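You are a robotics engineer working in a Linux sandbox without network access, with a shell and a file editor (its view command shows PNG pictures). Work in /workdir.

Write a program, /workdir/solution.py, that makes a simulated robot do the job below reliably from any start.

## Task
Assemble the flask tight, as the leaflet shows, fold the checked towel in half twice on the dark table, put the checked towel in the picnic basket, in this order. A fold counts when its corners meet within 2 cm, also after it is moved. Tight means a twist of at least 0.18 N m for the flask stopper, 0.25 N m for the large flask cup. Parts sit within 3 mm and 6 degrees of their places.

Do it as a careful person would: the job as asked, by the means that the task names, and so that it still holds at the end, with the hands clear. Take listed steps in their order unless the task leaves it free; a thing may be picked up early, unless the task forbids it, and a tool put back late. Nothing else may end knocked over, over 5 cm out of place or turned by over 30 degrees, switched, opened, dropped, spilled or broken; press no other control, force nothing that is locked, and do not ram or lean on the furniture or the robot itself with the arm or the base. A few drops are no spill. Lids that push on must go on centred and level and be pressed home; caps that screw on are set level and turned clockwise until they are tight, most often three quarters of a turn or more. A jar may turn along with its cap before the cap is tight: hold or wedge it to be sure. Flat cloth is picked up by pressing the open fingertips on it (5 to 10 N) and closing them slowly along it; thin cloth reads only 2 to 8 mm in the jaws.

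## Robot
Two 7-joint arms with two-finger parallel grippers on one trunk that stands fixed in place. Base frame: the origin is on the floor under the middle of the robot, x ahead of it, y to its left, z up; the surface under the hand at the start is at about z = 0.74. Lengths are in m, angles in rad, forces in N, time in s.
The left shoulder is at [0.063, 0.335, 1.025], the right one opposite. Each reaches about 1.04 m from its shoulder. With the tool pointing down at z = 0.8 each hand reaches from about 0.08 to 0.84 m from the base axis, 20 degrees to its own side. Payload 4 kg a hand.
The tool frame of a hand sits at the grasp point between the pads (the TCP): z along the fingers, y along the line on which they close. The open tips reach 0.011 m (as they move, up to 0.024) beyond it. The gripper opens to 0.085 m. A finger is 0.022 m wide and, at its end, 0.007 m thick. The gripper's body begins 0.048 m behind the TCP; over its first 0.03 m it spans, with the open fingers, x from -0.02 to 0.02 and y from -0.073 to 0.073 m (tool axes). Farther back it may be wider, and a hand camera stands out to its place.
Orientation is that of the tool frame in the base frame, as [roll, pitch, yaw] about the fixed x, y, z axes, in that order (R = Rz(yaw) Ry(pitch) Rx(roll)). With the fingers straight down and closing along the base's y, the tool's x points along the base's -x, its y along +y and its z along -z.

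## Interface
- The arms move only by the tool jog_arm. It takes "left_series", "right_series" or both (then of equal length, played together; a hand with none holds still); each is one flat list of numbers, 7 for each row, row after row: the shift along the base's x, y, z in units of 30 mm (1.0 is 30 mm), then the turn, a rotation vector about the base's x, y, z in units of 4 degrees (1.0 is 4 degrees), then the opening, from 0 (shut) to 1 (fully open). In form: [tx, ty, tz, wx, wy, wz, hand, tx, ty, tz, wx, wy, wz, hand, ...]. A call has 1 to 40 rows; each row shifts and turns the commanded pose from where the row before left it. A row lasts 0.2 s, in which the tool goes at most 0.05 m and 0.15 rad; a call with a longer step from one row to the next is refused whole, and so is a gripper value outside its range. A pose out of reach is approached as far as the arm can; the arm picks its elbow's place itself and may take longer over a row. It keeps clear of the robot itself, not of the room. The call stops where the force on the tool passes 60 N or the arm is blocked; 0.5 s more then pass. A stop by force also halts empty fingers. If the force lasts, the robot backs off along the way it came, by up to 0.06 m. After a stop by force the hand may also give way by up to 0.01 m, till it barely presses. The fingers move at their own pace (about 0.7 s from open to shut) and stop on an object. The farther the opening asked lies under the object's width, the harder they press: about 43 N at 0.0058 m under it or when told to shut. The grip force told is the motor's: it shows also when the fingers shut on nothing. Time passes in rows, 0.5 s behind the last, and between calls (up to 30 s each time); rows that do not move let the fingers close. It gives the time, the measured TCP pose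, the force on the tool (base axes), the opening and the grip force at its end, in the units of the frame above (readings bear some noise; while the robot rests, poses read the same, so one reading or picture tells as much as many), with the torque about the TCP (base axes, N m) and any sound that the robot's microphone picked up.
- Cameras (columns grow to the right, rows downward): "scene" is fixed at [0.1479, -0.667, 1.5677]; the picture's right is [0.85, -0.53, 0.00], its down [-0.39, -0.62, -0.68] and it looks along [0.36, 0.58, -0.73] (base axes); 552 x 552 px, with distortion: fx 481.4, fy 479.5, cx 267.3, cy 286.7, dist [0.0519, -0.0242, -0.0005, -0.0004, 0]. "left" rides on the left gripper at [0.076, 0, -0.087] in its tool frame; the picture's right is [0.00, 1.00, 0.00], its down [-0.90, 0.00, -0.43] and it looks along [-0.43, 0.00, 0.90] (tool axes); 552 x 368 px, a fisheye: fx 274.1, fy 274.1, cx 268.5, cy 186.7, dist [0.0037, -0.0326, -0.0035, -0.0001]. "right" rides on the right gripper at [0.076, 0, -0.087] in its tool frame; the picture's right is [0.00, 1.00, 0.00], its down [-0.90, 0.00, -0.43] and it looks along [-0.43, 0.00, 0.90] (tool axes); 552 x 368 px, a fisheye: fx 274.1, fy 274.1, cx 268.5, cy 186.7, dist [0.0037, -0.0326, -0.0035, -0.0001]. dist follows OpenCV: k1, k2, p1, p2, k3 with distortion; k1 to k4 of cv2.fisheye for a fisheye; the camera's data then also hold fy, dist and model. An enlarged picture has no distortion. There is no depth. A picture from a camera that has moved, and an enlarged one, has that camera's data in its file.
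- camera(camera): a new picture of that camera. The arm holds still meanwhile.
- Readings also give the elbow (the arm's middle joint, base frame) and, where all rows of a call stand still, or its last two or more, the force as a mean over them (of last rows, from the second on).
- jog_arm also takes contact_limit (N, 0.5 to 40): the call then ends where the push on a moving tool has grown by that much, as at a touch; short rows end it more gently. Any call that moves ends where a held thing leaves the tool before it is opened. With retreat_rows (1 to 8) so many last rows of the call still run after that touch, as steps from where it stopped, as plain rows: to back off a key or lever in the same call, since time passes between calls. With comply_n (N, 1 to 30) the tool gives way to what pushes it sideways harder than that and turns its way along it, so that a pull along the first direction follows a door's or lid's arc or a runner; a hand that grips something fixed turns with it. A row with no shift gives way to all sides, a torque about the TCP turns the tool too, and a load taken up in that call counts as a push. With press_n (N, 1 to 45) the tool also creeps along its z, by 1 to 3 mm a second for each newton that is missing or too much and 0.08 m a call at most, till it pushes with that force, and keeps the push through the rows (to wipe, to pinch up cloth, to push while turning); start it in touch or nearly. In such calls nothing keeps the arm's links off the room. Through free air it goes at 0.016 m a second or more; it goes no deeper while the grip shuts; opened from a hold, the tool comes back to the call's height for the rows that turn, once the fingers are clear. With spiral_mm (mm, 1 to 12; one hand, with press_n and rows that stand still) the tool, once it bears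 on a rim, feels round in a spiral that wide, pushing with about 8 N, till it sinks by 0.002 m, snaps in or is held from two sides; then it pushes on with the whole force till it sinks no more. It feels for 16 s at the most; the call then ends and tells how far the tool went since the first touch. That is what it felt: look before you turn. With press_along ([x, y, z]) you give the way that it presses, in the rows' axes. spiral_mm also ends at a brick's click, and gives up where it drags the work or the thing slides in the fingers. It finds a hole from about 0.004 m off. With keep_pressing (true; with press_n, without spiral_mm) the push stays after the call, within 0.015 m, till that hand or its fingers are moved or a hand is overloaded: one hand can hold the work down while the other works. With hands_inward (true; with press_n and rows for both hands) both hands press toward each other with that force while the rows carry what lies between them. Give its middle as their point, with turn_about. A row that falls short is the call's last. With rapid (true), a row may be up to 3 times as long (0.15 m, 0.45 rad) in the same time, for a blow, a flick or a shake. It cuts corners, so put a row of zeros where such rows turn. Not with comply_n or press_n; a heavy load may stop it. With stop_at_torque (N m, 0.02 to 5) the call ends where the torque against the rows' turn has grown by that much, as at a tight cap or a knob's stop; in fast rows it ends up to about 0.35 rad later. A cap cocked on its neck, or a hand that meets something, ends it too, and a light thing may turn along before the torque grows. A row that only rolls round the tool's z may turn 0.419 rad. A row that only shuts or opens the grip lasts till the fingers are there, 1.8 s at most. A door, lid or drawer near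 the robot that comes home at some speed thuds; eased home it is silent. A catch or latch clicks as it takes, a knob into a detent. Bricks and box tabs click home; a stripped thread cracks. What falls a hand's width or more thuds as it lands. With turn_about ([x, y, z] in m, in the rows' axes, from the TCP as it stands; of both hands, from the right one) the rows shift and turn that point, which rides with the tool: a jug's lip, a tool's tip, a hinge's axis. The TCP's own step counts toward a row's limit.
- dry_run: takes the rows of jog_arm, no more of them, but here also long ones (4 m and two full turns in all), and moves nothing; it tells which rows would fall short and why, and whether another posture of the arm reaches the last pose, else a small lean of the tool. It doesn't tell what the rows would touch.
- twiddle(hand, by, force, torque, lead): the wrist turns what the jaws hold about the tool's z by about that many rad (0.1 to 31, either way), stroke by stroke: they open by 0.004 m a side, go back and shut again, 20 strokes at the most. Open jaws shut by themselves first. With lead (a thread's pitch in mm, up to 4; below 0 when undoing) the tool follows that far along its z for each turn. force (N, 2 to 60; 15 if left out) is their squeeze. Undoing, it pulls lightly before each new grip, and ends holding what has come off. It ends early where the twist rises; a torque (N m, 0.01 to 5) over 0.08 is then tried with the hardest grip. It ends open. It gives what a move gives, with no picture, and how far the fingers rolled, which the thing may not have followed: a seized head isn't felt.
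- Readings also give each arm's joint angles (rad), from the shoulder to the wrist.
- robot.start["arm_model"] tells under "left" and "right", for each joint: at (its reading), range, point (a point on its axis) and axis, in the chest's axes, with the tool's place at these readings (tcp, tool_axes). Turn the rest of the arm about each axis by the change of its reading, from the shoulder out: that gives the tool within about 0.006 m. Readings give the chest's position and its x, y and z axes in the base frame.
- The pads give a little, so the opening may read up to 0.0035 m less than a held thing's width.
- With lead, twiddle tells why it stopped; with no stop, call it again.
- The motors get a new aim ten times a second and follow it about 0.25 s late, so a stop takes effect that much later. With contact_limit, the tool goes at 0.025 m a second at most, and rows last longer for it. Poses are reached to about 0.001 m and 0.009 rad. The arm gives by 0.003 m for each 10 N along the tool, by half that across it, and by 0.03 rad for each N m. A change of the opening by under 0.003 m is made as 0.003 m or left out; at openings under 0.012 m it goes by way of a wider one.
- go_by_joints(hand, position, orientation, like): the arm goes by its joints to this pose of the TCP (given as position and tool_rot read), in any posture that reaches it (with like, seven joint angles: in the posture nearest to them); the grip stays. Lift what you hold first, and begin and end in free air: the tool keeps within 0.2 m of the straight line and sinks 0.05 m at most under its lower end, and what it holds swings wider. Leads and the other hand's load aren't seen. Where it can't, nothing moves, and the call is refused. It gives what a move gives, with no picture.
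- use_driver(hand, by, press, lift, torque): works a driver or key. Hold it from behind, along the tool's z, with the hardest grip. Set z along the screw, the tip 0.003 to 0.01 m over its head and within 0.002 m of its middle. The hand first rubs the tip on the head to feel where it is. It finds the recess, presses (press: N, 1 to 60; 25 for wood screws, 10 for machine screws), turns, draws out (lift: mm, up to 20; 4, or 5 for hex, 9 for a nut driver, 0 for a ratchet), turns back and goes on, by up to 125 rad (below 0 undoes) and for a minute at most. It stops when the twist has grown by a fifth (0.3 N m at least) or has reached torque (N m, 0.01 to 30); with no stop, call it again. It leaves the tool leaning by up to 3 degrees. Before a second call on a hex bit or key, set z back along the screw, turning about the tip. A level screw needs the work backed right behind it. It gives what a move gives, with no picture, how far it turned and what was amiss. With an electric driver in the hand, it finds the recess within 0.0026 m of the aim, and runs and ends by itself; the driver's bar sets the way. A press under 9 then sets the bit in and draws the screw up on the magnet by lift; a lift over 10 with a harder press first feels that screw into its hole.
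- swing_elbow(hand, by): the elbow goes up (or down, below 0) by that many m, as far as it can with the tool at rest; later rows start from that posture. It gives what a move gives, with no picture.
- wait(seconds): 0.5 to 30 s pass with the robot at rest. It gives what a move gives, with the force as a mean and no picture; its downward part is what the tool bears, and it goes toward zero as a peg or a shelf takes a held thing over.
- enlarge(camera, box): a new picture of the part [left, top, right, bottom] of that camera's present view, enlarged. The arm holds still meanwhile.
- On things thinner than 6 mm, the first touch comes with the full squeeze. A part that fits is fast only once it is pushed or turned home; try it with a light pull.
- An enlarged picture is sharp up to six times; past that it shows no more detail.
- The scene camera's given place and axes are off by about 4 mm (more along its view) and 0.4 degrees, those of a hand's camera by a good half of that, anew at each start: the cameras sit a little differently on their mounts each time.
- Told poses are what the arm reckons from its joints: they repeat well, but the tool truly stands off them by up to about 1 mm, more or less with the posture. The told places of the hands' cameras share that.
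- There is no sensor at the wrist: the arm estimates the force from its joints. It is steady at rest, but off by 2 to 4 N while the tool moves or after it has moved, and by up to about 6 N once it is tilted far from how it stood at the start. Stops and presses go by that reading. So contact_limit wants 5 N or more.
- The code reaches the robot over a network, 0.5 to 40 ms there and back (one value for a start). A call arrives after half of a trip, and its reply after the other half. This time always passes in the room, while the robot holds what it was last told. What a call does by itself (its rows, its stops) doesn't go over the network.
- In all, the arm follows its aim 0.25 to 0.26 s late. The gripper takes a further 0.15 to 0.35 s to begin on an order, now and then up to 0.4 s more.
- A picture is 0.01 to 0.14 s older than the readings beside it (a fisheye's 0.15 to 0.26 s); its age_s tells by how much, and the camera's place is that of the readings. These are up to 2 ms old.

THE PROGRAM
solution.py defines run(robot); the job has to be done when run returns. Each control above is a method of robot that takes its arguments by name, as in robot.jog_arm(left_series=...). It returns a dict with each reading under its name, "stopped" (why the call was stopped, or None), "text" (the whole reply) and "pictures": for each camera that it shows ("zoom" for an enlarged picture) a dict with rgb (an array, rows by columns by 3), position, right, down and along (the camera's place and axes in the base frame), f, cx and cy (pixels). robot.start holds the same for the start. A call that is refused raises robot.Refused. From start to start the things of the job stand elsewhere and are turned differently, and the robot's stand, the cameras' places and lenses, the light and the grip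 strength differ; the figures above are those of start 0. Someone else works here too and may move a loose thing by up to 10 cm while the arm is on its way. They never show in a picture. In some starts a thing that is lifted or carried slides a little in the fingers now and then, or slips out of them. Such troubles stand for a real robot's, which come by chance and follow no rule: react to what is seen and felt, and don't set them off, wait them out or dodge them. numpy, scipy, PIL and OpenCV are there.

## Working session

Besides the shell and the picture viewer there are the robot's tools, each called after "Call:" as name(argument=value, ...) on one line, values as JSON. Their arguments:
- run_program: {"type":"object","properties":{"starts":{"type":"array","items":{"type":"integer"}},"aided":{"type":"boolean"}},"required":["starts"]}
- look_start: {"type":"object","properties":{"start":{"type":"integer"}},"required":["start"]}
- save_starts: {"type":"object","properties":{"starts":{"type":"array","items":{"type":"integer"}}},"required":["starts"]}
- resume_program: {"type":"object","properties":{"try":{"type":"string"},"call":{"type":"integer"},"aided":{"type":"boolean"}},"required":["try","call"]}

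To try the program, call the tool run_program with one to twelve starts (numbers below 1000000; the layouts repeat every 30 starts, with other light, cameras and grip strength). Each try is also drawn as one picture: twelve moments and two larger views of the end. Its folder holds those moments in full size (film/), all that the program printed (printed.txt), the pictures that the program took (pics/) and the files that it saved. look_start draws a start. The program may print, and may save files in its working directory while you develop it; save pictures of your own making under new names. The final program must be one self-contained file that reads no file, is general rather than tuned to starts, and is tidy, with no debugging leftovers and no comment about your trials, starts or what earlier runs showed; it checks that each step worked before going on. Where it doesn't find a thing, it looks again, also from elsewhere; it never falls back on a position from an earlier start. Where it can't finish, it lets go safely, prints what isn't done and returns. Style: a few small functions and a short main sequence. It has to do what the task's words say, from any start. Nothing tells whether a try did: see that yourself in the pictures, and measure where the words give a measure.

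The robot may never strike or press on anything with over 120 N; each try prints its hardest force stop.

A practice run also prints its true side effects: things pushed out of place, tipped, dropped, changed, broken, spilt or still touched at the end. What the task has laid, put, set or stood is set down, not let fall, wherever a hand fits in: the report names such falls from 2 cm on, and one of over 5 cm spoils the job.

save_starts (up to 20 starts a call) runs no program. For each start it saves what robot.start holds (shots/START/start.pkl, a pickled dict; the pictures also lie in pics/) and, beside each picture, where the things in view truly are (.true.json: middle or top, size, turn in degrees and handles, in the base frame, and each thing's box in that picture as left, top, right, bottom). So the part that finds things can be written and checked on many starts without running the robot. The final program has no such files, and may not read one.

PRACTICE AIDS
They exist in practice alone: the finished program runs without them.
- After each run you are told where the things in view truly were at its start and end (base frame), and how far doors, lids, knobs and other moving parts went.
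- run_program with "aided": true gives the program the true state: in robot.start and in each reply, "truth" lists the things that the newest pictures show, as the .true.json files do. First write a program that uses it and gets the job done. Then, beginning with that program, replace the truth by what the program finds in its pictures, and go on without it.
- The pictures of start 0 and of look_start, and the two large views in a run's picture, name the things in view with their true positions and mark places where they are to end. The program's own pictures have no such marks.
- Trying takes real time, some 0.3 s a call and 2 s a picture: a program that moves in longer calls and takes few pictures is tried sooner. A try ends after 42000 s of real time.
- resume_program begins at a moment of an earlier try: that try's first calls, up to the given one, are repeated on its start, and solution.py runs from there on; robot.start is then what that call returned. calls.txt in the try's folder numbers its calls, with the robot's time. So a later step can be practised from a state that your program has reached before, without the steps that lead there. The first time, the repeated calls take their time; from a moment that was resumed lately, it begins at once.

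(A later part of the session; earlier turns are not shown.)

```bash
cd /workdir && cat src/e_cloth.py
```

```text
# ---------------------------------------------------------------- seeing the towel

LONG, SHORT = 0.43, 0.313                   # the towel's sides
CHECK = 0.0391                              # the period of its checks
Zone = namedtuple("Zone", "far y")          # where the towel is worked on: its far limit and its middle


def look_down(arms, table, zone):
    """Pictures from these hands, high over the near and the far part of the zone, so that no glare is in all."""
    for arm in arms:
        arm.width = JAWS
    follow({arm: [(draw_in(arm, at(arm.aim, max(arm.aim[2] - TABLE, 0.2)), arm.attitude), arm.attitude)]
            for arm in arms}, step=0.045)
    views, apart = [], 0.17 * (len(arms) - 1)
    for ahead, pitch in ((0.08, 0.4), (0.25, 0)):
        attitude = np.array([0, pitch, 0])
        places = {arm: lens_over(at((table.front + ahead, zone.y - apart * arm.winding), 0), attitude, 0.42) for arm in arms}
        follow({arm: [(draw_in(arm, place, attitude), attitude)] for arm, place in places.items()}, step=0.045, pause=3)
        views += [arm.picture() for arm in arms]
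    for arm in arms:
        if elbow_astray(arm):
            log("elbow reset", arm.side, arm.read("joint angles"))
            arm.swing(arm.aim, arm.attitude)
    return views


def local_mean(values, cells, blur):
    """Around each cell of a grid, the mean of the values in the chosen cells."""
    return ndimage.gaussian_filter(values * cells, blur) / (ndimage.gaussian_filter(1.0 * cells, blur) + 1e-9)


def checked_cells(light, red, blue, allowed):
    """The largest patch of cells that lie between cream squares in most of these level views."""
    seen = ~light.mask
    paler = ndimage.gaussian_filter(red.data, (0, 7, 7)) - ndimage.gaussian_filter(red.data, (0, 1, 1))
    cream = ((red < -0.15) & (paler > 0.04) & (red + blue < 0.03) & (light > -1.1)).filled(False) & allowed
    checked = [morph(morph(squares, cv2.MORPH_OPEN, 1), cv2.MORPH_CLOSE, 11) for squares in cream]
    pieces = blobs(morph(np.sum(checked & seen, 0) > 0.55 * seen.sum(0), cv2.MORPH_OPEN, 2))
    if not pieces or pieces[0].sum() < 1000:
        raise Mishap("the towel is not to be seen")
    return ndimage.binary_fill_holes(pieces[0])


def towel_cells(light, red, blue, on_table):
    """The checked cells and all up to the rim round them, in a blend of tones that evens out checks and glare."""
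    wicker = morph(np.ma.median(red + blue, 0).filled(0) < -0.25, cv2.MORPH_OPEN, 5)
    foreign = morph(wicker, cv2.MORPH_DILATE, 2) | light.mask.all(0)
    core = checked_cells(light, red, blue, on_table & ~foreign)
    outside = foreign | ~morph(core, cv2.MORPH_DILATE, 18)
    blend = cv2.GaussianBlur(np.ma.median(light - 1.3 * blue - 0.5 * red, 0).filled(-1), (0, 0), 0.7)
    wood = local_mean(blend, on_table & ~foreign & ~morph(core, cv2.MORPH_DILATE, 11), 12)
    bright = blend > np.maximum(wood + 0.2, (wood + local_mean(blend, core, 12)) / 2)
    inside = blobs(morph(core | bright & ~outside, cv2.MORPH_ERODE, 1))[0]
    image = cv2.merge([np.uint8(np.clip(100 + 120 * blend, 0, 255))] * 3)
    cells = cv2.watershed(image, np.int32(np.where(inside, 2, outside))) == 2
    return ndimage.binary_fill_holes(blobs(morph(morph(cells, cv2.MORPH_CLOSE, 2), cv2.MORPH_OPEN, 1))[0])


class Outline:
    """The towel as seen from above: the cells that it covers, and which way its checks run."""

    def __init__(self, views, table, zone):
        self.grid = grid = Grid((table.front - 0.04, zone.y - 0.62), (table.front + 0.46, zone.y + 0.45), 0.002)
        points = grid.level(0.003)
        x = grid.xy[..., 0]
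        seen = np.array([in_view(view, points) for view in views]) & (x > table.front - 0.02) & (x < zone.far)
        layers = [tones(cv2.blur(sample(view, points), (2, 2)), wood_colour(view)) for view in views]
        light, red, blue = (np.ma.array(tone, mask=~seen) for tone in np.moveaxis(layers, -1, 0))
        self.mask = towel_cells(light, red, blue, x > table.front + 0.008)
        self.handy = (x > table.front + 0.03) & (x < zone.far - 0.05) & (table.grid.lookup(table.to_clutter, grid.xy) > 0.035)
        self.area = self.mask.sum() * grid.pitch ** 2
        self.depth = (ndimage.distance_transform_edt(self.mask) - ndimage.distance_transform_edt(~self.mask)) * grid.pitch
        checks = red.mean(0).filled(0)
        checks = (checks - checks[self.mask].mean()) * self.mask
        waves = {angle: np.exp(2j * np.pi / CHECK * grid.xy @ heading(angle)) for angle in np.arange(12) * np.pi / 12}
        self.grain = sum(np.exp(4j * angle) * np.abs(ndimage.gaussian_filter(checks * wave, 10)) ** 2
                         for angle, wave in waves.items())
        self.clear = 0.3 * np.percentile(np.abs(self.grain[self.mask]), 90)
        cells = cv2.findNonZero(self.mask.astype(np.uint8))
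        self.vertices = grid.places(cv2.approxPolyDP(cv2.convexHull(cells), 4, True))
        box = grid.places(cv2.boxPoints(cv2.minAreaRect(cells)))
        self.centre = box.mean(0)
        self.ahead = max(box - np.roll(box, 1, 0), key=lambda side: side[0] / length(side))
        self.ahead /= length(self.ahead)
        self.left = heading(bearing(self.ahead) + np.pi / 2)
        self.size = np.ptp(box @ np.transpose([self.ahead, self.left]), axis=0)
        self.folded = 0.88 * self.size.prod() < self.area < 0.56 * LONG * SHORT

    def edge(self, start, direction):
        """Where a ray from this place leaves the towel."""
        across = np.multiply.outer(np.linspace(-0.02, 0.02, 11), heading(bearing(direction) + np.pi / 2))
        rays = start + across[:, None] + np.multiply.outer(np.arange(0.0005, 0.3, 0.001), direction)
        return start + direction * 0.001 * np.median((self.grid.lookup(self.depth, rays) > 0).sum(1))

    def chord(self, through, direction):
        """How wide the towel is along this line."""
        return length(self.edge(through, direction) - self.edge(through, -direction))

    def inside(self, xy, inset):
        """The place nearest to this one that lies so far inside the towel, and where a hand can pinch it."""
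        places = self.grid.xy[(self.depth >= min(inset, self.depth.max())) & self.handy]
        if not len(places):
            return self.inside(xy, inset - 0.01) if inset > 0.01 else xy
        return places[np.argmin(length(places - xy))]

    def along_checks(self, places, angle):
        """From 1 where clear checks run at this angle, over 0 where they are blurred, to -1 where they cross it."""
        grain = self.grid.lookup(self.grain, places)
        return np.mean(np.cos(np.angle(grain) - 4 * angle) * np.minimum(np.abs(grain) / self.clear, 1))

    def corner_likeness(self, vertex):
        """How much a vertex looks like one of the towel's own corners, from 0 to 1."""
        offsets = self.grid.xy[self.mask] - vertex
        offsets = offsets[(length(offsets) < 0.07) & (length(offsets) > 0.025)]
        spread = len(offsets) * self.grid.pitch ** 2 / (0.07 ** 2 - 0.025 ** 2) * 2
        inward = bearing(offsets.sum(0))
        squareness = 1 - abs(spread - 1.62) / 0.7
        return max(squareness, 0) * max(self.along_checks(vertex + 0.05 * heading(inward), inward + np.pi / 4), 0)

    def hem_likeness(self, first, second):
        """How much the line between two vertices looks like a long hem, by its length, course, checks and ends."""
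        span, angle, line = length(second - first), bearing(second - first), np.linspace(first, second, 13)[2:-2]
        astray = np.mean(np.abs(self.grid.lookup(self.depth, line)))
        beside = line + 0.025 * self.inward(first, second)
        hem = max(self.along_checks(beside, angle), 0) * max(1 - astray / 0.025, 0)
        ends = [self.corner_likeness(vertex) for vertex in (first, second)]
        short = min(ends) * (abs(span - SHORT) < 0.02)
        return hem * (1.6 * min(span / LONG, 1) - 2 * short) + 0.8 * sum(ends) - abs(span - LONG) / 0.25

    def inward(self, first, second):
        """The direction from the line between two vertices into the towel."""
        across = heading(bearing(second - first) + np.pi / 2)
        return across if across @ (self.centre - first) > 0 else -across

    def corner(self, end, side):
        """Where the near (-1) or far (1) edge meets the left (1) or right (-1) one, and how far the cloth stays from there."""
        outward = end * self.ahead, side * self.left
        cells = self.grid.xy[self.mask]
        inner = cells[np.argmax(cells @ sum(outward))] - 0.045 * sum(outward)
        xy = sum(self.edge(inner, direction) for direction in outward) - inner
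        return xy, -float(self.grid.lookup(self.depth, xy))


def see_towel(arms, table, zone):
    views = look_down(arms, table, zone)
    outline = Outline(views, table, zone)
    record(arms, views, table, zone, outline)
    return outline


# ---------------------------------------------------------------- handling cloth

BITE = 0.05                                 # how much cloth a pinch gathers
ABREAST = -np.pi / 2                        # bearing from the left hand to the right one when they are side by side
TILTS = sorted(((pitch, roll) for pitch in np.arange(-0.9, 1, 0.1) for roll in np.arange(-0.9, 1, 0.1)),
               key=lambda tilt: np.hypot(*tilt))[:250]


def tips_of(arm):
    return arm.position + tip_reach(arm.width) * arm.axes[:, 2]


def stance(arm, table, tips, yaw, pitch=0, roll=0):
    """The pose that puts the shut fingertips at this point, as near to this attitude as can be, or None."""
    for turn in (0, 0.3, -0.3, 0.7, -0.7, 1.2, -1.2):
        for tilt in TILTS:
            attitude = np.array([yaw + turn, pitch + tilt[0], roll + tilt[1]])
            position = tips + 0.011 * abs(np.sin(attitude[1])) * UP - tip_reach(0) * tool_axes(attitude)[:, 2]
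            if (arm.reaches(position, attitude) and arm.posture(position, attitude)[5] > 0.2
                    and hand_room(table, [(position, attitude)], BITE) > 0.003):
                return position, attitude
    return None


def follow(routes, step=0.03, pause=0, **options):
    """Lead the arms through their poses in step with each other; True if they got to the end."""
    paths = {arm: [(arm.aim, arm.attitude)] for arm in routes}
    for goals in zip(*routes.values()):
        if any(goal is None for goal in goals):
            raise Mishap("the towel is out of reach")
        count = max(len(arm.line(*goal, step, start=paths[arm][-1])) for arm, goal in zip(routes, goals))
        for arm, goal in zip(routes, goals):
            paths[arm] += arm.line(*goal, count=count, start=paths[arm][-1])
    return play({arm: poses[1:] + poses[-1:] * pause for arm, poses in paths.items()}, **options)


def lift(arms, height, **options):
    return follow({arm: [(arm.aim + height * UP, arm.attitude)] for arm in arms}, **options)


def arms_gap(poses):
    """The least distance between the middle lines of the two forearms and hands in these poses."""
    lines = []
    for arm, (position, attitude) in poses.items():
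        along = tool_axes(attitude)[:, 2]
        wrist, lean = position - 0.31 * along, arm.posture(position, attitude)[1]
        elbow = arm.shoulder + UPPER * np.append(np.sin(lean) * heading(bearing(wrist - arm.shoulder)), np.cos(lean))
        lines.append(np.vstack([np.linspace(elbow, wrist, 9), np.linspace(wrist, position - 0.1 * along, 6)]))
    return length(lines[0][:, None] - lines[1]).min()


def holding(arms, least=0.0012):
    return [arm for arm in arms if arm.width == 0 and arm.opening > least]


def squeeze(arm):
    """Give the order to shut anew if the fingers have stalled before they press."""
    if arm.read("finger_force") < 20:
        arm.grip(0.0035)
        arm.grip(0)


def gather(poses, bite):
    """Press the open fingertips on the cloth, close them along it and lift it a little."""
    for arm in poses:
        if arm.width == 0:
            arm.go(poses[arm][0] + 0.004 * UP)
        arm.width = bite
    follow({arm: [(position + height * UP, attitude) for height in (0.03, 0.008)]
            for arm, (position, attitude) in poses.items()}, pause=2)
    widths = [bite] * 5 + [*np.arange(bite - 0.006, 0.002, -0.006), 0, 0, 0]
    rows = [float(value) for width in widths for value in (0, 0, 0, 0, 0, 0, width / JAWS)]
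    next(iter(poses)).call("jog_arm", **{f"{arm.side}_series": rows for arm in poses},
                           press_n=9, press_along=[0, 0, -1])
    for arm in poses:
        arm.width = 0
        arm.resync()
    lift(poses, 0.004, pause=2)
    for arm in poses:
        squeeze(arm)
    lift(poses, 0.016, step=0.015, pause=1)
    st(poses, "lifted %d" % (1000 * bite))


def approach(poses):
    """Bring the hands over their poses, each from its own side."""
    if any(pose is None for pose in poses.values()):
        raise Mishap("the towel is out of reach")
    for arm in poses:
        arm.width = BITE
    if not follow({arm: [(draw_in(arm, position + [0, -0.07 * arm.winding, 0.17], attitude), attitude),
                         (position + 0.06 * UP, attitude)] for arm, (position, attitude) in poses.items()}, step=0.045):
        raise Mishap("the hands were stopped on their way to the towel")


def pinch(poses, bite=BITE, least=0.0012):
    """Pinch the cloth under the hands; one that gets less than it should tries a wider bite."""
    for wider in (0, 0.005, 0.012, 0.02):
        gather({arm: pose for arm, pose in poses.items() if not holding([arm], least)}, bite + wider)
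        if holding(poses, 0.015):
            break
        if len(holding(poses, least)) == len(poses):
            return
    release(list(poses), 0.035)
    raise Mishap("the fingers did not get the towel")


def release(arms, width=0.022):
    if not arms:
        return
    for arm in arms:
        arm.width = width
    lift(arms, 0)
    follow({arm: [(arm.aim - 0.07 * arm.axes[:, 2], arm.attitude)] for arm in arms}, step=0.02)


class Carrier:
    """Two hands that hold the towel between them and turn with it."""

    def __init__(self, arms, table):
        self.arms, self.table, self.tilts = arms, table, np.zeros((2, 2))
        self.yaws = [arm.attitude[0] - self.axis for arm in arms]
        self.span = self.distance

    @property
    def middle(self):
        return np.mean([tips_of(arm)[:2] for arm in self.arms], 0)

    @property
    def distance(self):
        return length(tips_of(self.arms[1]) - tips_of(self.arms[0]))

    @property
    def axis(self):
        return ABREAST + wrap(bearing(tips_of(self.arms[1]) - tips_of(self.arms[0])) - ABREAST)

    def keep_pitches(self):
        self.tilts[:, 0] = [arm.attitude[1] for arm in self.arms]

    def go(self, stations, **options):
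        """Lead the hands through (middle, height, axis) stations; True if they got to the end."""
        return follow({arm: [stance(arm, self.table, at(middle + side * self.span * heading(axis), height),
                                    yaw + axis, *tilt) for middle, height, axis in stations]
                       for arm, side, yaw, tilt in zip(self.arms, (-0.5, 0.5), self.yaws, self.tilts)}, **options)

    def carry(self, stations, **options):
        if not self.go(stations, **options) or len(holding(self.arms)) < 2:
            raise Mishap("the towel did not follow both hands")

    def stretch(self, zone):
        """Lift the towel over the zone and draw the hands apart till it is taut."""
        over = np.array([self.table.front + 0.13, zone.y])
        self.span -= 0.01
        if self.span < SHORT:
            self.keep_pitches()
        self.carry([(self.middle, 0.2, (self.axis + ABREAST) / 2), (over, 0.38, ABREAST)], step=0.04)
        self.span = 0.53
        self.go([(over, 0.38, ABREAST)], contact_limit=5)
        self.span = self.distance - 0.008
        st(self.arms, f"taut {self.span:.3f}")

    def lay(self, y, hang, end, height=0.004):
        """Let the towel hang before the table and draw it up over the edge, which smooths it, as far as x = end."""
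        front = self.table.front
        before = max(front - 0.07, (front + STAND) / 2)
        stations = [(np.array([x, y]), z, ABREAST) for x, z in (
            (before, hang + 0.02), (before, 0.42 * hang), (front - 0.02, 0.36 * hang), (front + 0.06, 0.05),
            (end - 0.03, height + 0.02), (end, height))]
        self.carry(stations[:1], pause=4)
        self.carry(stations[1:])

    def lay_sideways(self, zone, turn):
        """Turn the towel so far and draw it out from right to left, with the hands leaning apart."""
        x, axis = min(self.table.front + 0.18, zone.far - 0.035 - self.span / 2), ABREAST + turn
        for arm, yaw, tilt in zip(self.arms, self.yaws, self.tilts):
            tilt += [heading(yaw + axis + side) @ [0.3, 0.5 * arm.winding] for side in (0, np.pi / 2)]
        self.carry([(np.array([x - 0.03, zone.y - 0.1]), 0.47, axis - turn / 2), (np.array([x, zone.y - 0.25]), 0.47, axis)], pause=3)
        self.carry([(np.array([x, zone.y + y]), z, axis) for y, z in ((-0.13, 0.3), (0, 0.17), (0.12, 0.05), (0.22, 0.008))])


def trail(arm, other, table, zone):
    """Lay the towel out with one hand, from that arm's side of the zone to the other."""
    rest(other, table)
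    x = table.front + 0.16
    stations = [(tips_of(arm), 0.25)] + [((x, zone.y + arm.winding * y), z) for y, z in
                                         ((-0.2, 0.46), (-0.1, 0.4), (0.17, 0.06), (0.24, 0.015))]
    follow({arm: [stance(arm, table, at(xy, z), bearing(xy[:2] - arm.shoulder[:2])) for xy, z in stations]}, step=0.04)
    release([arm])
    rest(arm, table)
```

```bash
cd /workdir && cat src/f_towel.py src/g_main.py
```

```text
# ---------------------------------------------------------------- spreading, folding and packing the towel

CREEP = 0.002                               # how far the first fold's crest rolls while it is laid down
DRAG = 0.0045                               # how far a hand's pinch draws the cloth toward that hand's side


def spans(outline):
    """The towel's width at three distances from its near edge, and its depth at three places."""
    ahead, left, centre = outline.ahead, outline.left, outline.centre
    hem = outline.edge(centre, -ahead)
    return (np.array([outline.chord(hem + depth * ahead, left) for depth in (0.04, 0.13, 0.21)]),
            np.array([outline.chord(centre + out * outline.size[1] * left, ahead) for out in (-0.42, 0, 0.42)]))


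def lies_open(outline):
    """Whether the towel shows its whole length and breadth, but for a far hem that may be turned back."""
    widths, depths = spans(outline)
    log("    widths", np.round(widths, 3), "depths", np.round(depths, 3))
    return np.all(np.abs(widths - LONG) < 0.012) and np.all((depths > 0.255) & (depths < SHORT + 0.012))


def corners_clean(outline, slack):
    """Whether no corner is turned in. Those of a far hem that is turned back get smoothed in the first fold."""
    ends = (-1, 1) if spans(outline)[1][1] > SHORT - 0.018 else (-1,)
    return all(outline.corner(end, side)[1] < slack for end in ends for side in (1, -1))


def lies_narrow(outline):
    """Whether the towel lies as it would with a short hem turned over."""
    widths, depths = spans(outline)
    return 0.345 < widths.min() < LONG - 0.012 and np.ptp(widths) < 0.05 and np.median(depths) > 0.24


def hem_poses(arms, table, outline, first, second):
    """Poses in which the hands pinch the towel at two vertices, the left one's first; None if they can't.
    Jaws that close across a hem crease it, so they close along whatever may be a short hem if they can.
    A folded towel is pinched farther in, which takes its top layer only."""
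    axis, inward = ABREAST + wrap(bearing(second - first) - ABREAST), outline.inward(first, second)
    places = [outline.inside(vertex + 0.006 * inward, 0.035 if outline.folded else 0.015) for vertex in (first, second)]
    across, along = (axis, axis + np.pi), (axis + np.pi / 2,) * 2
    for yaws, pitch in ((across if length(second - first) > SHORT + 0.035 else along, 0), (across, 0.35)):
        poses = {arm: stance(arm, table, at(xy, 0), yaw, pitch) for arm, xy, yaw in zip(arms, places, yaws)}
        if (all(pose is not None and length(pose[1][1:]) < 0.55 for pose in poses.values())
                and length(places[1] - places[0]) > 0.18 and arms_gap(poses) > 0.17):
            return poses
    return None


def best_poses(arms, table, outline, luck):
    """Poses for both hands at the ends of a long hem, or what comes nearest to that; None if there are none."""
    def merit(first, second):
        aslant = abs(wrap(bearing(second - first) - ABREAST))
        return outline.hem_likeness(first, second) - 2 * (first[0] + second[0]) - 0.1 * aslant + luck()

    pairs = [(first, second) for first in outline.vertices for second in outline.vertices
             if length(first - second) > 0.2 and first[1] - second[1] > -0.2 * length(first - second)]
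    pairs.sort(key=lambda pair: -merit(*pair))
    return next(filter(None, (hem_poses(arms, table, outline, *pair) for pair in pairs[:12])), None)


def end_poses(arms, table, outline, side):
    """Poses for both hands at the ends of the left (1) or the right (-1) short hem, or None."""
    corners = [outline.corner(end, side)[0] for end in (side, -side)]
    return hem_poses(arms, table, outline, *corners) or hem_poses(arms, table, outline, *corners[::-1])


def spread_once(arms, table, zone, outline, luck, by_end):
    """Lay the towel out anew with both hands or, if it is too small a heap for that, pinch it with one."""
    poses = by_end and end_poses(arms, table, outline, by_end) or best_poses(arms, table, outline, luck)
    if poses is None:
        tip = max(outline.vertices, key=lambda vertex: outline.corner_likeness(vertex) + luck())
        xy = outline.inside(tip, 0.035 if outline.folded else 0.02)
        arm, other = sorted(arms, key=lambda arm: length(xy - arm.shoulder[:2]))
        rest(other, table)
        poses = {arm: stance(arm, table, at(xy, 0), bearing(xy - arm.shoulder[:2]))}
    mark([pose[0] for pose in poses.values() if pose])
    approach(poses)
    pinch(poses)
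    if len(poses) == 2:
        carrier = Carrier(arms, table)
        by_far_hem = heading(carrier.axis + np.pi / 2) @ (outline.centre - carrier.middle) < 0
        carrier.stretch(zone)
        if carrier.span > SHORT:
            carrier.lay(zone.y, SHORT, zone.far - 0.035)
        else:
            carrier.lay_sideways(zone, np.pi / 2 if by_far_hem and np.ptp(carrier.yaws) < 1 else -np.pi / 2)
        release(arms)


def shed(arms, table, zone):
    """If a hand still holds the towel, lay it out with that hand; end with both hands open."""
    keeper = holding(arms)[-1:]
    release([arm for arm in arms if arm not in keeper and arm.width == 0], BITE)
    for arm in keeper:
        trail(arm, arms[arms[0] is arm], table, zone)


def finger_pose(tip, attitude, width, side):
    """The pose that puts the left (1) or the right (-1) fingertip at this point."""
    return tip - tool_axes(attitude) @ [0, side * width / 2, tip_reach(width)], np.array(attitude, float)


def stroke(arm, table, anchor, outward):
    """Press down and open the jaws so that one finger stays at the anchor and the other wipes outward."""
    widths, attitude = np.linspace(0.013, JAWS, 13), [wrap(bearing(outward) + arm.winding * np.pi / 2), 0, 0]
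    poses = [finger_pose(at(anchor, 0.01), attitude, width, -arm.winding) for width in widths]
    if not all(arm.reaches(*pose, 0.003) for pose in poses) or hand_room(table, poses[::12], JAWS) < 0:
        return
    if length(arm.aim - poses[0][0]) > 0.15:
        approach({arm: poses[0]})
    arm.width = widths[0]
    follow({arm: [(poses[0][0] + height * UP, poses[0][1]) for height in (0.04, 0.015, 0)]}, pause=2)
    rows = arm.rows(poses[:1] * 5 + poses + poses[-1:] * 2, [widths[0]] * 5 + [*widths, JAWS, JAWS])
    arm.call("jog_arm", **{f"{arm.side}_series": rows}, press_n=6, press_along=[0, 0, -1])
    arm.width = JAWS
    arm.resync()
    st([arm], "stroked")
    lift([arm], 0.04)


def smooth(arms, table, outline, depths):
    """Stroke both ends of the towel outward at these distances from its near edge, to open a hem that is turned over."""
    for arm, outward in zip(arms, (outline.left, -outline.left)):
        hem = outline.edge(outline.centre + 0.13 * outward, -outline.ahead)
        for inner in (hem + depth * outline.ahead for depth in depths):
            stroke(arm, table, outline.edge(inner, outward) - (LONG - outline.chord(inner, outward) + 0.028) * outward, outward)


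def open_corners(arms, table, outline):
    """Stroke those near corners outward that may be turned up; True if there were any."""
    turned = [(arm, -arm.winding) for arm in arms if outline.corner(-1, -arm.winding)[1] > 0.008]
    for arm, side in turned:
        outward = (side * outline.left - outline.ahead) / np.sqrt(2)
        stroke(arm, table, outline.corner(-1, side)[0] - 0.06 * outward, outward)
    return bool(turned)


def spread_out(arms, table, zone, dice):
    """Lay the towel out again and again till it lies flat; returns its outline then."""
    stroked, smoothings = False, 0
    for done in range(40):
        try:
            outline = see_towel(arms, table, zone)
            is_open, narrow = lies_open(outline), lies_narrow(outline)
            if is_open and not stroked and open_corners(arms, table, outline):
                stroked = True
            elif is_open and corners_clean(outline, min(0.009 + 0.0004 * done, 0.014)):
                return outline
            elif narrow and not stroked:
                smooth(arms, table, outline, np.arange(0.02, 0.2, 0.04) if smoothings % 2 else (0.19, 0.11, 0.025))
                stroked, smoothings = True, smoothings + 1
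            else:
                stroked, by_end = False, dice.choice((1, -1)) if narrow and smoothings % 4 == 0 else 0
                spread_once(arms, table, zone, outline, lambda: 0.03 * min(done, 12) * dice.normal(), by_end)
        except Mishap as mishap:
            print(f"{mishap}; trying again")
            log("MISHAP", mishap)
        shed(arms, table, zone)
    raise Failure("the towel would not lie flat")


def fold_lengthwise(arms, table, zone, outline):
    """Pinch both ends of the long middle line, so that the halves hang together, and lay them down."""
    poses = {}
    for arm, side in zip(arms, (outline.left, -outline.left)):
        middle = outline.edge(outline.centre + 0.17 * side, -outline.ahead) + (SHORT / 2 - CREEP) * outline.ahead
        poses[arm] = stance(arm, table, at(outline.edge(middle, side) - 0.014 * side, 0), bearing(-side))
    approach(poses)
    pinch(poses, 0.041)
    carrier = Carrier(arms, table)
    carrier.carry([(carrier.middle, SHORT / 2 + 0.01, carrier.axis)])
    carrier.lay(zone.y, SHORT / 2, np.clip(0.56, table.front + 0.2, zone.far - 0.07), 0.012)
    release(arms)


def fold_across(arms, table, zone, outline):
    """Raise the strip's short middle line from its far end, clamp the sloping ridge near the hems, and lift it level."""
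    def on_ridge(arm, rise, slope, short=0.0, back=0.0):
        along, depth, pitch = holds[arm]
        attitude = np.array([yaw, pitch + slope, 0])
        crest = at(hems - back * ahead, rise) + along * np.append(np.cos(slope) * ahead, np.sin(slope))
        return crest + (depth - short - tip_reach(0)) * tool_axes(attitude)[:, 2], attitude

    far, near = arms if zone.y > -0.03 else arms[::-1]
    middle = np.mean([outline.edge(outline.centre + 0.04 * outline.ahead, end) for end in (outline.left, -outline.left)], 0)
    fold = outline.edge(middle, outline.ahead) - 0.017 * outline.ahead - far.winding * DRAG * outline.left
    hems = outline.edge(middle, -outline.ahead)
    ahead, yaw = (fold - hems) / length(fold - hems), bearing(fold - hems)
    holds = {far: (length(fold - hems), 0.02, -0.37), near: (0.04, 0.015, 0.15)}
    poses = {far: stance(far, table, at(fold, 0), yaw, -0.22), near: on_ridge(near, 0, 0.55, 0.07, 0.03)}
    approach(poses)
    pinch({far: poses[far]}, 0.046, 0.003)
    follow({far: [on_ridge(far, 0.002, slope) for slope in (0.3, 0.42, 0.55)]}, step=0.015)
    squeeze(far)
    near.width = 0.06
    follow({near: [on_ridge(near, 0.002, 0.55, short) for short in (0.055, 0)]}, step=0.02, pause=1)
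    peek(near, "astride", r=0.07)
    near.grip(0)
    squeeze(near)
    st(arms, "clamped")
    if near.opening > 0.007:
        release(arms, 0.04)
        raise Mishap("the ridge of the second fold came out double")
    stations = (0.035, 0.35), (0.1, 0.12), (LONG / 2 + 0.025, 0.12, 0, max(hems[0] - 0.42, 0))
    follow({arm: [on_ridge(arm, *station) for station in stations] for arm in arms}, step=0.02)
    carrier = Carrier(arms, table)
    carrier.keep_pitches()
    carrier.carry([(carrier.middle, LONG / 2 + 0.01, axis) for axis in (carrier.axis, ABREAST)], step=0.025, pause=2)
    rel(arms, "turned"); peek_scene(near, "turned", at(carrier.middle, 0.12), 0.17); log("    ", [np.round(1000 * (tips_of(a) - TABLE * UP)) for a in arms])
    carrier.lay(np.clip(0.05, zone.y, zone.y + 0.1), LONG / 2, table.front + 0.225, 0.006)
    release(arms)


def fits(outline, depth, width, slack):
    """Whether the towel is a rectangle of this size, with nothing sticking out by more than the slack."""
    log("    fits", outline.size - (depth, width), outline.area / (depth * width))
    excess = outline.size - (depth, width)
    return -0.01 < excess.min() and excess.max() < slack and -0.05 < outline.area / (depth * width) - 1 < 1.5 * slack


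def fold_twice(arms, table, zone, dice, slack):
    """Spread the towel out and fold it in half both ways; returns its outline then."""
    fold_lengthwise(arms, table, zone, spread_out(arms, table, zone, dice))
    outline = see_towel(arms, table, zone); gaps(arms[0])
    if not fits(outline, SHORT / 2, LONG, slack + 0.008):
        raise Mishap("the first fold came out askew")
    fold_across(arms, table, zone, outline)
    outline = see_towel(arms, table, zone); gaps(arms[0]); peek_scene(arms[0], "f2", at(outline.centre, 0), 0.15)
    if not fits(outline, LONG / 2 + 0.002, SHORT / 2, slack):
        raise Mishap("the second fold came out askew")
    return outline


def drift(before, after, wood, xy, most):
    """How far the checks round this place have moved toward the robot between two pictures from one place."""
    points = Grid(xy - [most + 0.03, 0.038], xy + [0.03, 0.038], 0.001).level(0.006)
    first, second = (tones(sample(view, points), wood)[..., 1] for view in (before, after))
    _, match, _, (column, row) = cv2.minMaxLoc(cv2.matchTemplate(second, first[-55:-5, 8:-8], cv2.TM_CCOEFF_NORMED))
    log("    drift", match, row - len(first) + 55, column - 8)
    if match < 0.5:
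        raise Mishap("the towel went out of sight")
    return 0.001 * np.array([row - len(first) + 55, column - 8])


def push_out(arms, table, outline, overhang):
    """Push the folded towel by its fold till its hems overhang the table's edge; returns the middle of the hems."""
    def behind(xy, height):
        return at(xy, height) - tip_reach(JAWS) * tool_axes(leaning)[:, 2], leaning

    pusher, watcher = arms
    hems, fold = (outline.edge(outline.centre, way * outline.ahead) for way in (-1, 1))
    leaning, looking = np.array([bearing(outline.ahead), 0.5, 0]), np.array([0, 0.3, 0])
    watcher.go(draw_in(watcher, lens_over(at((table.front + 0.12, hems[1] - 0.26), 0), looking, 0.36), looking), looking)
    if not follow({pusher: [behind(fold + out * outline.ahead, height)
                            for out, height in ((0.022, 0.08), (0.022, 0.02), (0.022, 0.007), (0.008, 0.007))]}, pause=2):
        raise Mishap("the hand did not get behind the towel")
    before = watcher.picture()
    for _ in range(8):
        step = min(hems[0] - table.front + overhang, 0.028)
        if step < 0.002:
            follow({pusher: [(pusher.aim + shift, leaning) for shift in ([0.015, 0, 0.003], [0.015, 0, 0.12])]})
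            return hems
        pusher.go(pusher.aim - [step, 0, 0], step=0.008, pause=3)
        after = watcher.picture()
        hems, before = hems + drift(before, after, wood_colour(after), hems + [0.062, -0.025], step), after
        rel(arms, "pushed %.0f" % (1000 * (hems[0] - table.front)))
    raise Mishap("the towel did not slide")


def clamp_hems(arm, table, y, roll, dip):
    """Get one finger under the overhanging hems, raise them and shut the jaws on all layers."""
    def lower_tip(out, height, width=JAWS):
        return finger_pose(at((table.front - out, y), height), attitude, width, -1)

    for lean in (0, 0.15, 0.3, 0.45):
        attitude = np.array([np.pi / 2, -lean, -roll])
        way = [lower_tip(*place) for place in ((0.045, 0.1), (0.042, 0), (0.034, -0.9 * dip), (0.006, -dip),
                                               (0.006, -0.7 * dip), (0.01, -0.3 * dip), (0.008, 0.003))]
        if all(arm.reaches(*pose, 0.005) for pose in way):
            break
    travel(arm, table, *way[0])
    if not follow({arm: way[1:]}, step=0.011):
        raise Mishap("the finger did not get under the towel")
    peek(arm, "under", at((table.front, y), 0), 0.06)
    widths = [*np.arange(0.075, 0, -0.01), 0, 0]
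    poses = [lower_tip(0.008, 0.004, max(width, 0.004)) for width in widths]
    arm.call("jog_arm", **{f"{arm.side}_series": arm.rows(poses, widths)})
    arm.aim = poses[-1][0]
    arm.grip(0)
    squeeze(arm)
    st([arm], "clamped"); peek(arm, "clamped", r=0.06)
    if not holding([arm], 0.0036):
        release([arm], 0.04)
        raise Mishap("the jaws missed a layer of the towel")


def lay_in_basket(arm, table):
    """Lift the clamped towel, draw it over the basket's near rim and along its floor."""
    def along_basket(stations):
        centre, angle = table.basket
        return [stance(arm, table, at(centre + along * heading(angle), height), angle - np.pi / 2, lean, -roll)
                for along, height, roll in stations]

    def carry(route, **options):
        if not follow({arm: route}, **options) or not holding([arm], 0.003):
            raise Mishap("the towel did not follow the hand")

    tips, (yaw, lean, roll) = tips_of(arm)[:2], arm.attitude
    carry([stance(arm, table, at(tips + [back, 0], height), yaw, lean, share * roll)
           for back, height, share in ((0.005, 0.04, 0.9), (0.05, 0.14, 0.4), (0.11, 0.22, 0), (0.11, 0.28, 0))], pause=2)
    rel([arm], "lifted"); peek_scene(arm, "lifted", tips_of(arm) - 0.1 * UP, 0.17)
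    carry(along_basket([(-0.185, 0.28, 0)]), pause=3)
    table.set_basket(find_basket([arm.picture()]) or table.basket)
    carry(along_basket([(-0.185, 0.28, 0), (-0.185, 0.22, 0)]), pause=2)
    carry(along_basket([(-0.13, 0.19, 0), (-0.03, 0.12, 0.1), (0.03, 0.06, 0.25), (0.072, 0.022, 0.35)]), step=0.02)
    gaps(arm); peek_scene(arm, "laid", at(table.basket[0], 0), 0.2)
    release([arm], 0.03)


def see_basket(arms, table):
    """The towel's outline as seen from above the basket and the share of it that lies inside, or (None, 0)."""
    rest(arms[0], table)
    (x, y), _ = table.basket
    try:
        outline = see_towel(arms[1:], table, Zone(x + BASKET[0] / 2 + 0.04, y))
    except Mishap:
        return None, 0
    return outline, table.in_basket(outline.grid.xy[outline.mask]).mean()


def pack(arms, table, outline, slack):
    """Take the folded towel by all its layers and lay it in the basket; the robot's stand may leave little room for that."""
    left, right = arms
    overhang, roll, dip = (0.03, 0.7, 0.036) if table.front > STAND + 0.09 else (0.026, 0.55, 0.02)
    hems = push_out(arms, table, outline, overhang)
    rest(left, table)
    clamp_hems(right, table, hems[1], roll, dip)
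    lay_in_basket(right, table)
    outline, inside = see_basket(arms, table)
    log("    inside", inside); gaps(left); peek_scene(left, "end", at(table.basket[0], 0), 0.2)
    if inside < 0.98 or not fits(outline, LONG / 2 + 0.002, SHORT / 2, slack):
        raise Mishap("the towel does not lie folded in the basket")


def fetch(arms, table, zone):
    """Bring the towel back to the zone if it is still held or lies in the basket."""
    shed(arms, table, zone)
    outline, inside = see_basket(arms, table)
    if inside > 0.15:
        poses = {arms[1]: stance(arms[1], table, at(outline.inside(outline.centre, 0.03), 0.008), table.basket[1] - np.pi / 2)}
        approach(poses)
        pinch(poses)
        shed(arms, table, zone)


# ---------------------------------------------------------------- the job

def towel_zone(table, basket):
    """The stretch between the basket and the things on the left; the towel is struck from the clutter."""
    x, y = np.moveaxis(table.grid.xy, -1, 0)
    table.set_clutter(table.clutter & (y > basket[0][1] + 0.6))
    left = y[table.clutter & ~table.tall & (x < table.front + 0.33)].min(initial=9)
    middle = max(basket[0][1] + 0.385, min(0, left - 0.3))
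    table.set_basket(basket)
    return Zone(min(table.front + 0.367, x[table.tall & (np.abs(y - middle) < 0.3)].min(initial=9) - 0.004), middle)


def park_flask(arms, table, zone):
    """Stand the flask well away from the zone, unless it is there already."""
    def distance(xy):
        return np.hypot(np.maximum(xy[..., 0] - zone.far, 0), np.maximum(xy[..., 1] - zone.y - 0.25, 0)).clip(0, 0.22)

    flask = table.things[FLASK.name]
    if flask.tilt != 0 or distance(flask.xy) < 0.22:
        spots = table.spots(FLASK.name, flask.xy, 0)
        spots = spots[spots[:, 1] > zone.y]
        move(arms, table, FLASK.name, spots[np.argsort(-distance(spots), kind="stable")])


def make_room(arms, flask):
    """Survey the table anew and clear a zone on it for the towel; returns (table, zone)."""
    for _ in range(3):
        views = survey(arms)
        table, basket = Table(views), find_basket(views)
        pickle.dump(views, open("survey2.pkl", "wb"))
        if basket:
            table.parts[FLASK.name], table.things[FLASK.name] = flask.part, flask
            table.wipe(flask.xy, FLASK.radius)
            zone = towel_zone(table, basket)
            log("zone", zone, table.front, table.back, basket, "true", true_table(V["layout"])[1], LAYOUTS[V["layout"]]["table"], LAYOUTS[V["layout"]]["basket"])
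            rest_both(arms, table)
            persist(arms, table, park_flask, zone)
            log("parked", table.things[FLASK.name].xy, arms[0].readings["clock"])
            rest_both(arms, table)
            return table, zone
    raise Failure("the basket is nowhere to be seen")


def fold_and_pack(arms, table, zone):
    """Fold the towel and lay it in the basket, beginning anew whenever a check fails."""
    dice = np.random.default_rng(0)
    for attempt in range(8):
        slack = 0.011 + 0.001 * attempt
        try:
            if attempt:
                fetch(arms, table, zone)
            pack(arms, table, fold_twice(arms, table, zone, dice, slack), slack + 0.02)
            return rest_both(arms, table)
        except Mishap as mishap:
            print(f"{mishap}; beginning the towel anew")
            log("REDO", mishap)
    raise Failure("the towel kept coming out askew")


def hands_off(arms):
    """Lower what a hand still holds till it touches something, let go, and draw the hand back."""
    for arm in arms:
        arm.resync()
        if arm.width == 0:
            arm.go(at(arm.aim, min(arm.aim[2] - TABLE, 0.03)), contact_limit=6)
        arm.grip(JAWS)
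        arm.go(arm.aim - 0.1 * arm.axes[:, 2])


def run(robot):
    readings = dict(robot.start)
    arms = Arm(robot, "left", readings), Arm(robot, "right", readings)
    to_do = "assemble the flask, fold the towel, put it in the basket"
    begin(arms)
    try:
        get_ready(arms)
        flask = assemble(arms)
        to_do = "fold the towel, put it in the basket"
        fold_and_pack(arms, *make_room(arms, flask))
    except (Failure, robot.Refused) as failure:
        log("FAILED", failure); show(arms[0], "end"); show(arms[1], "end")
        hands_off(arms)
        print(f"Not done: {to_do} ({failure}).")
```

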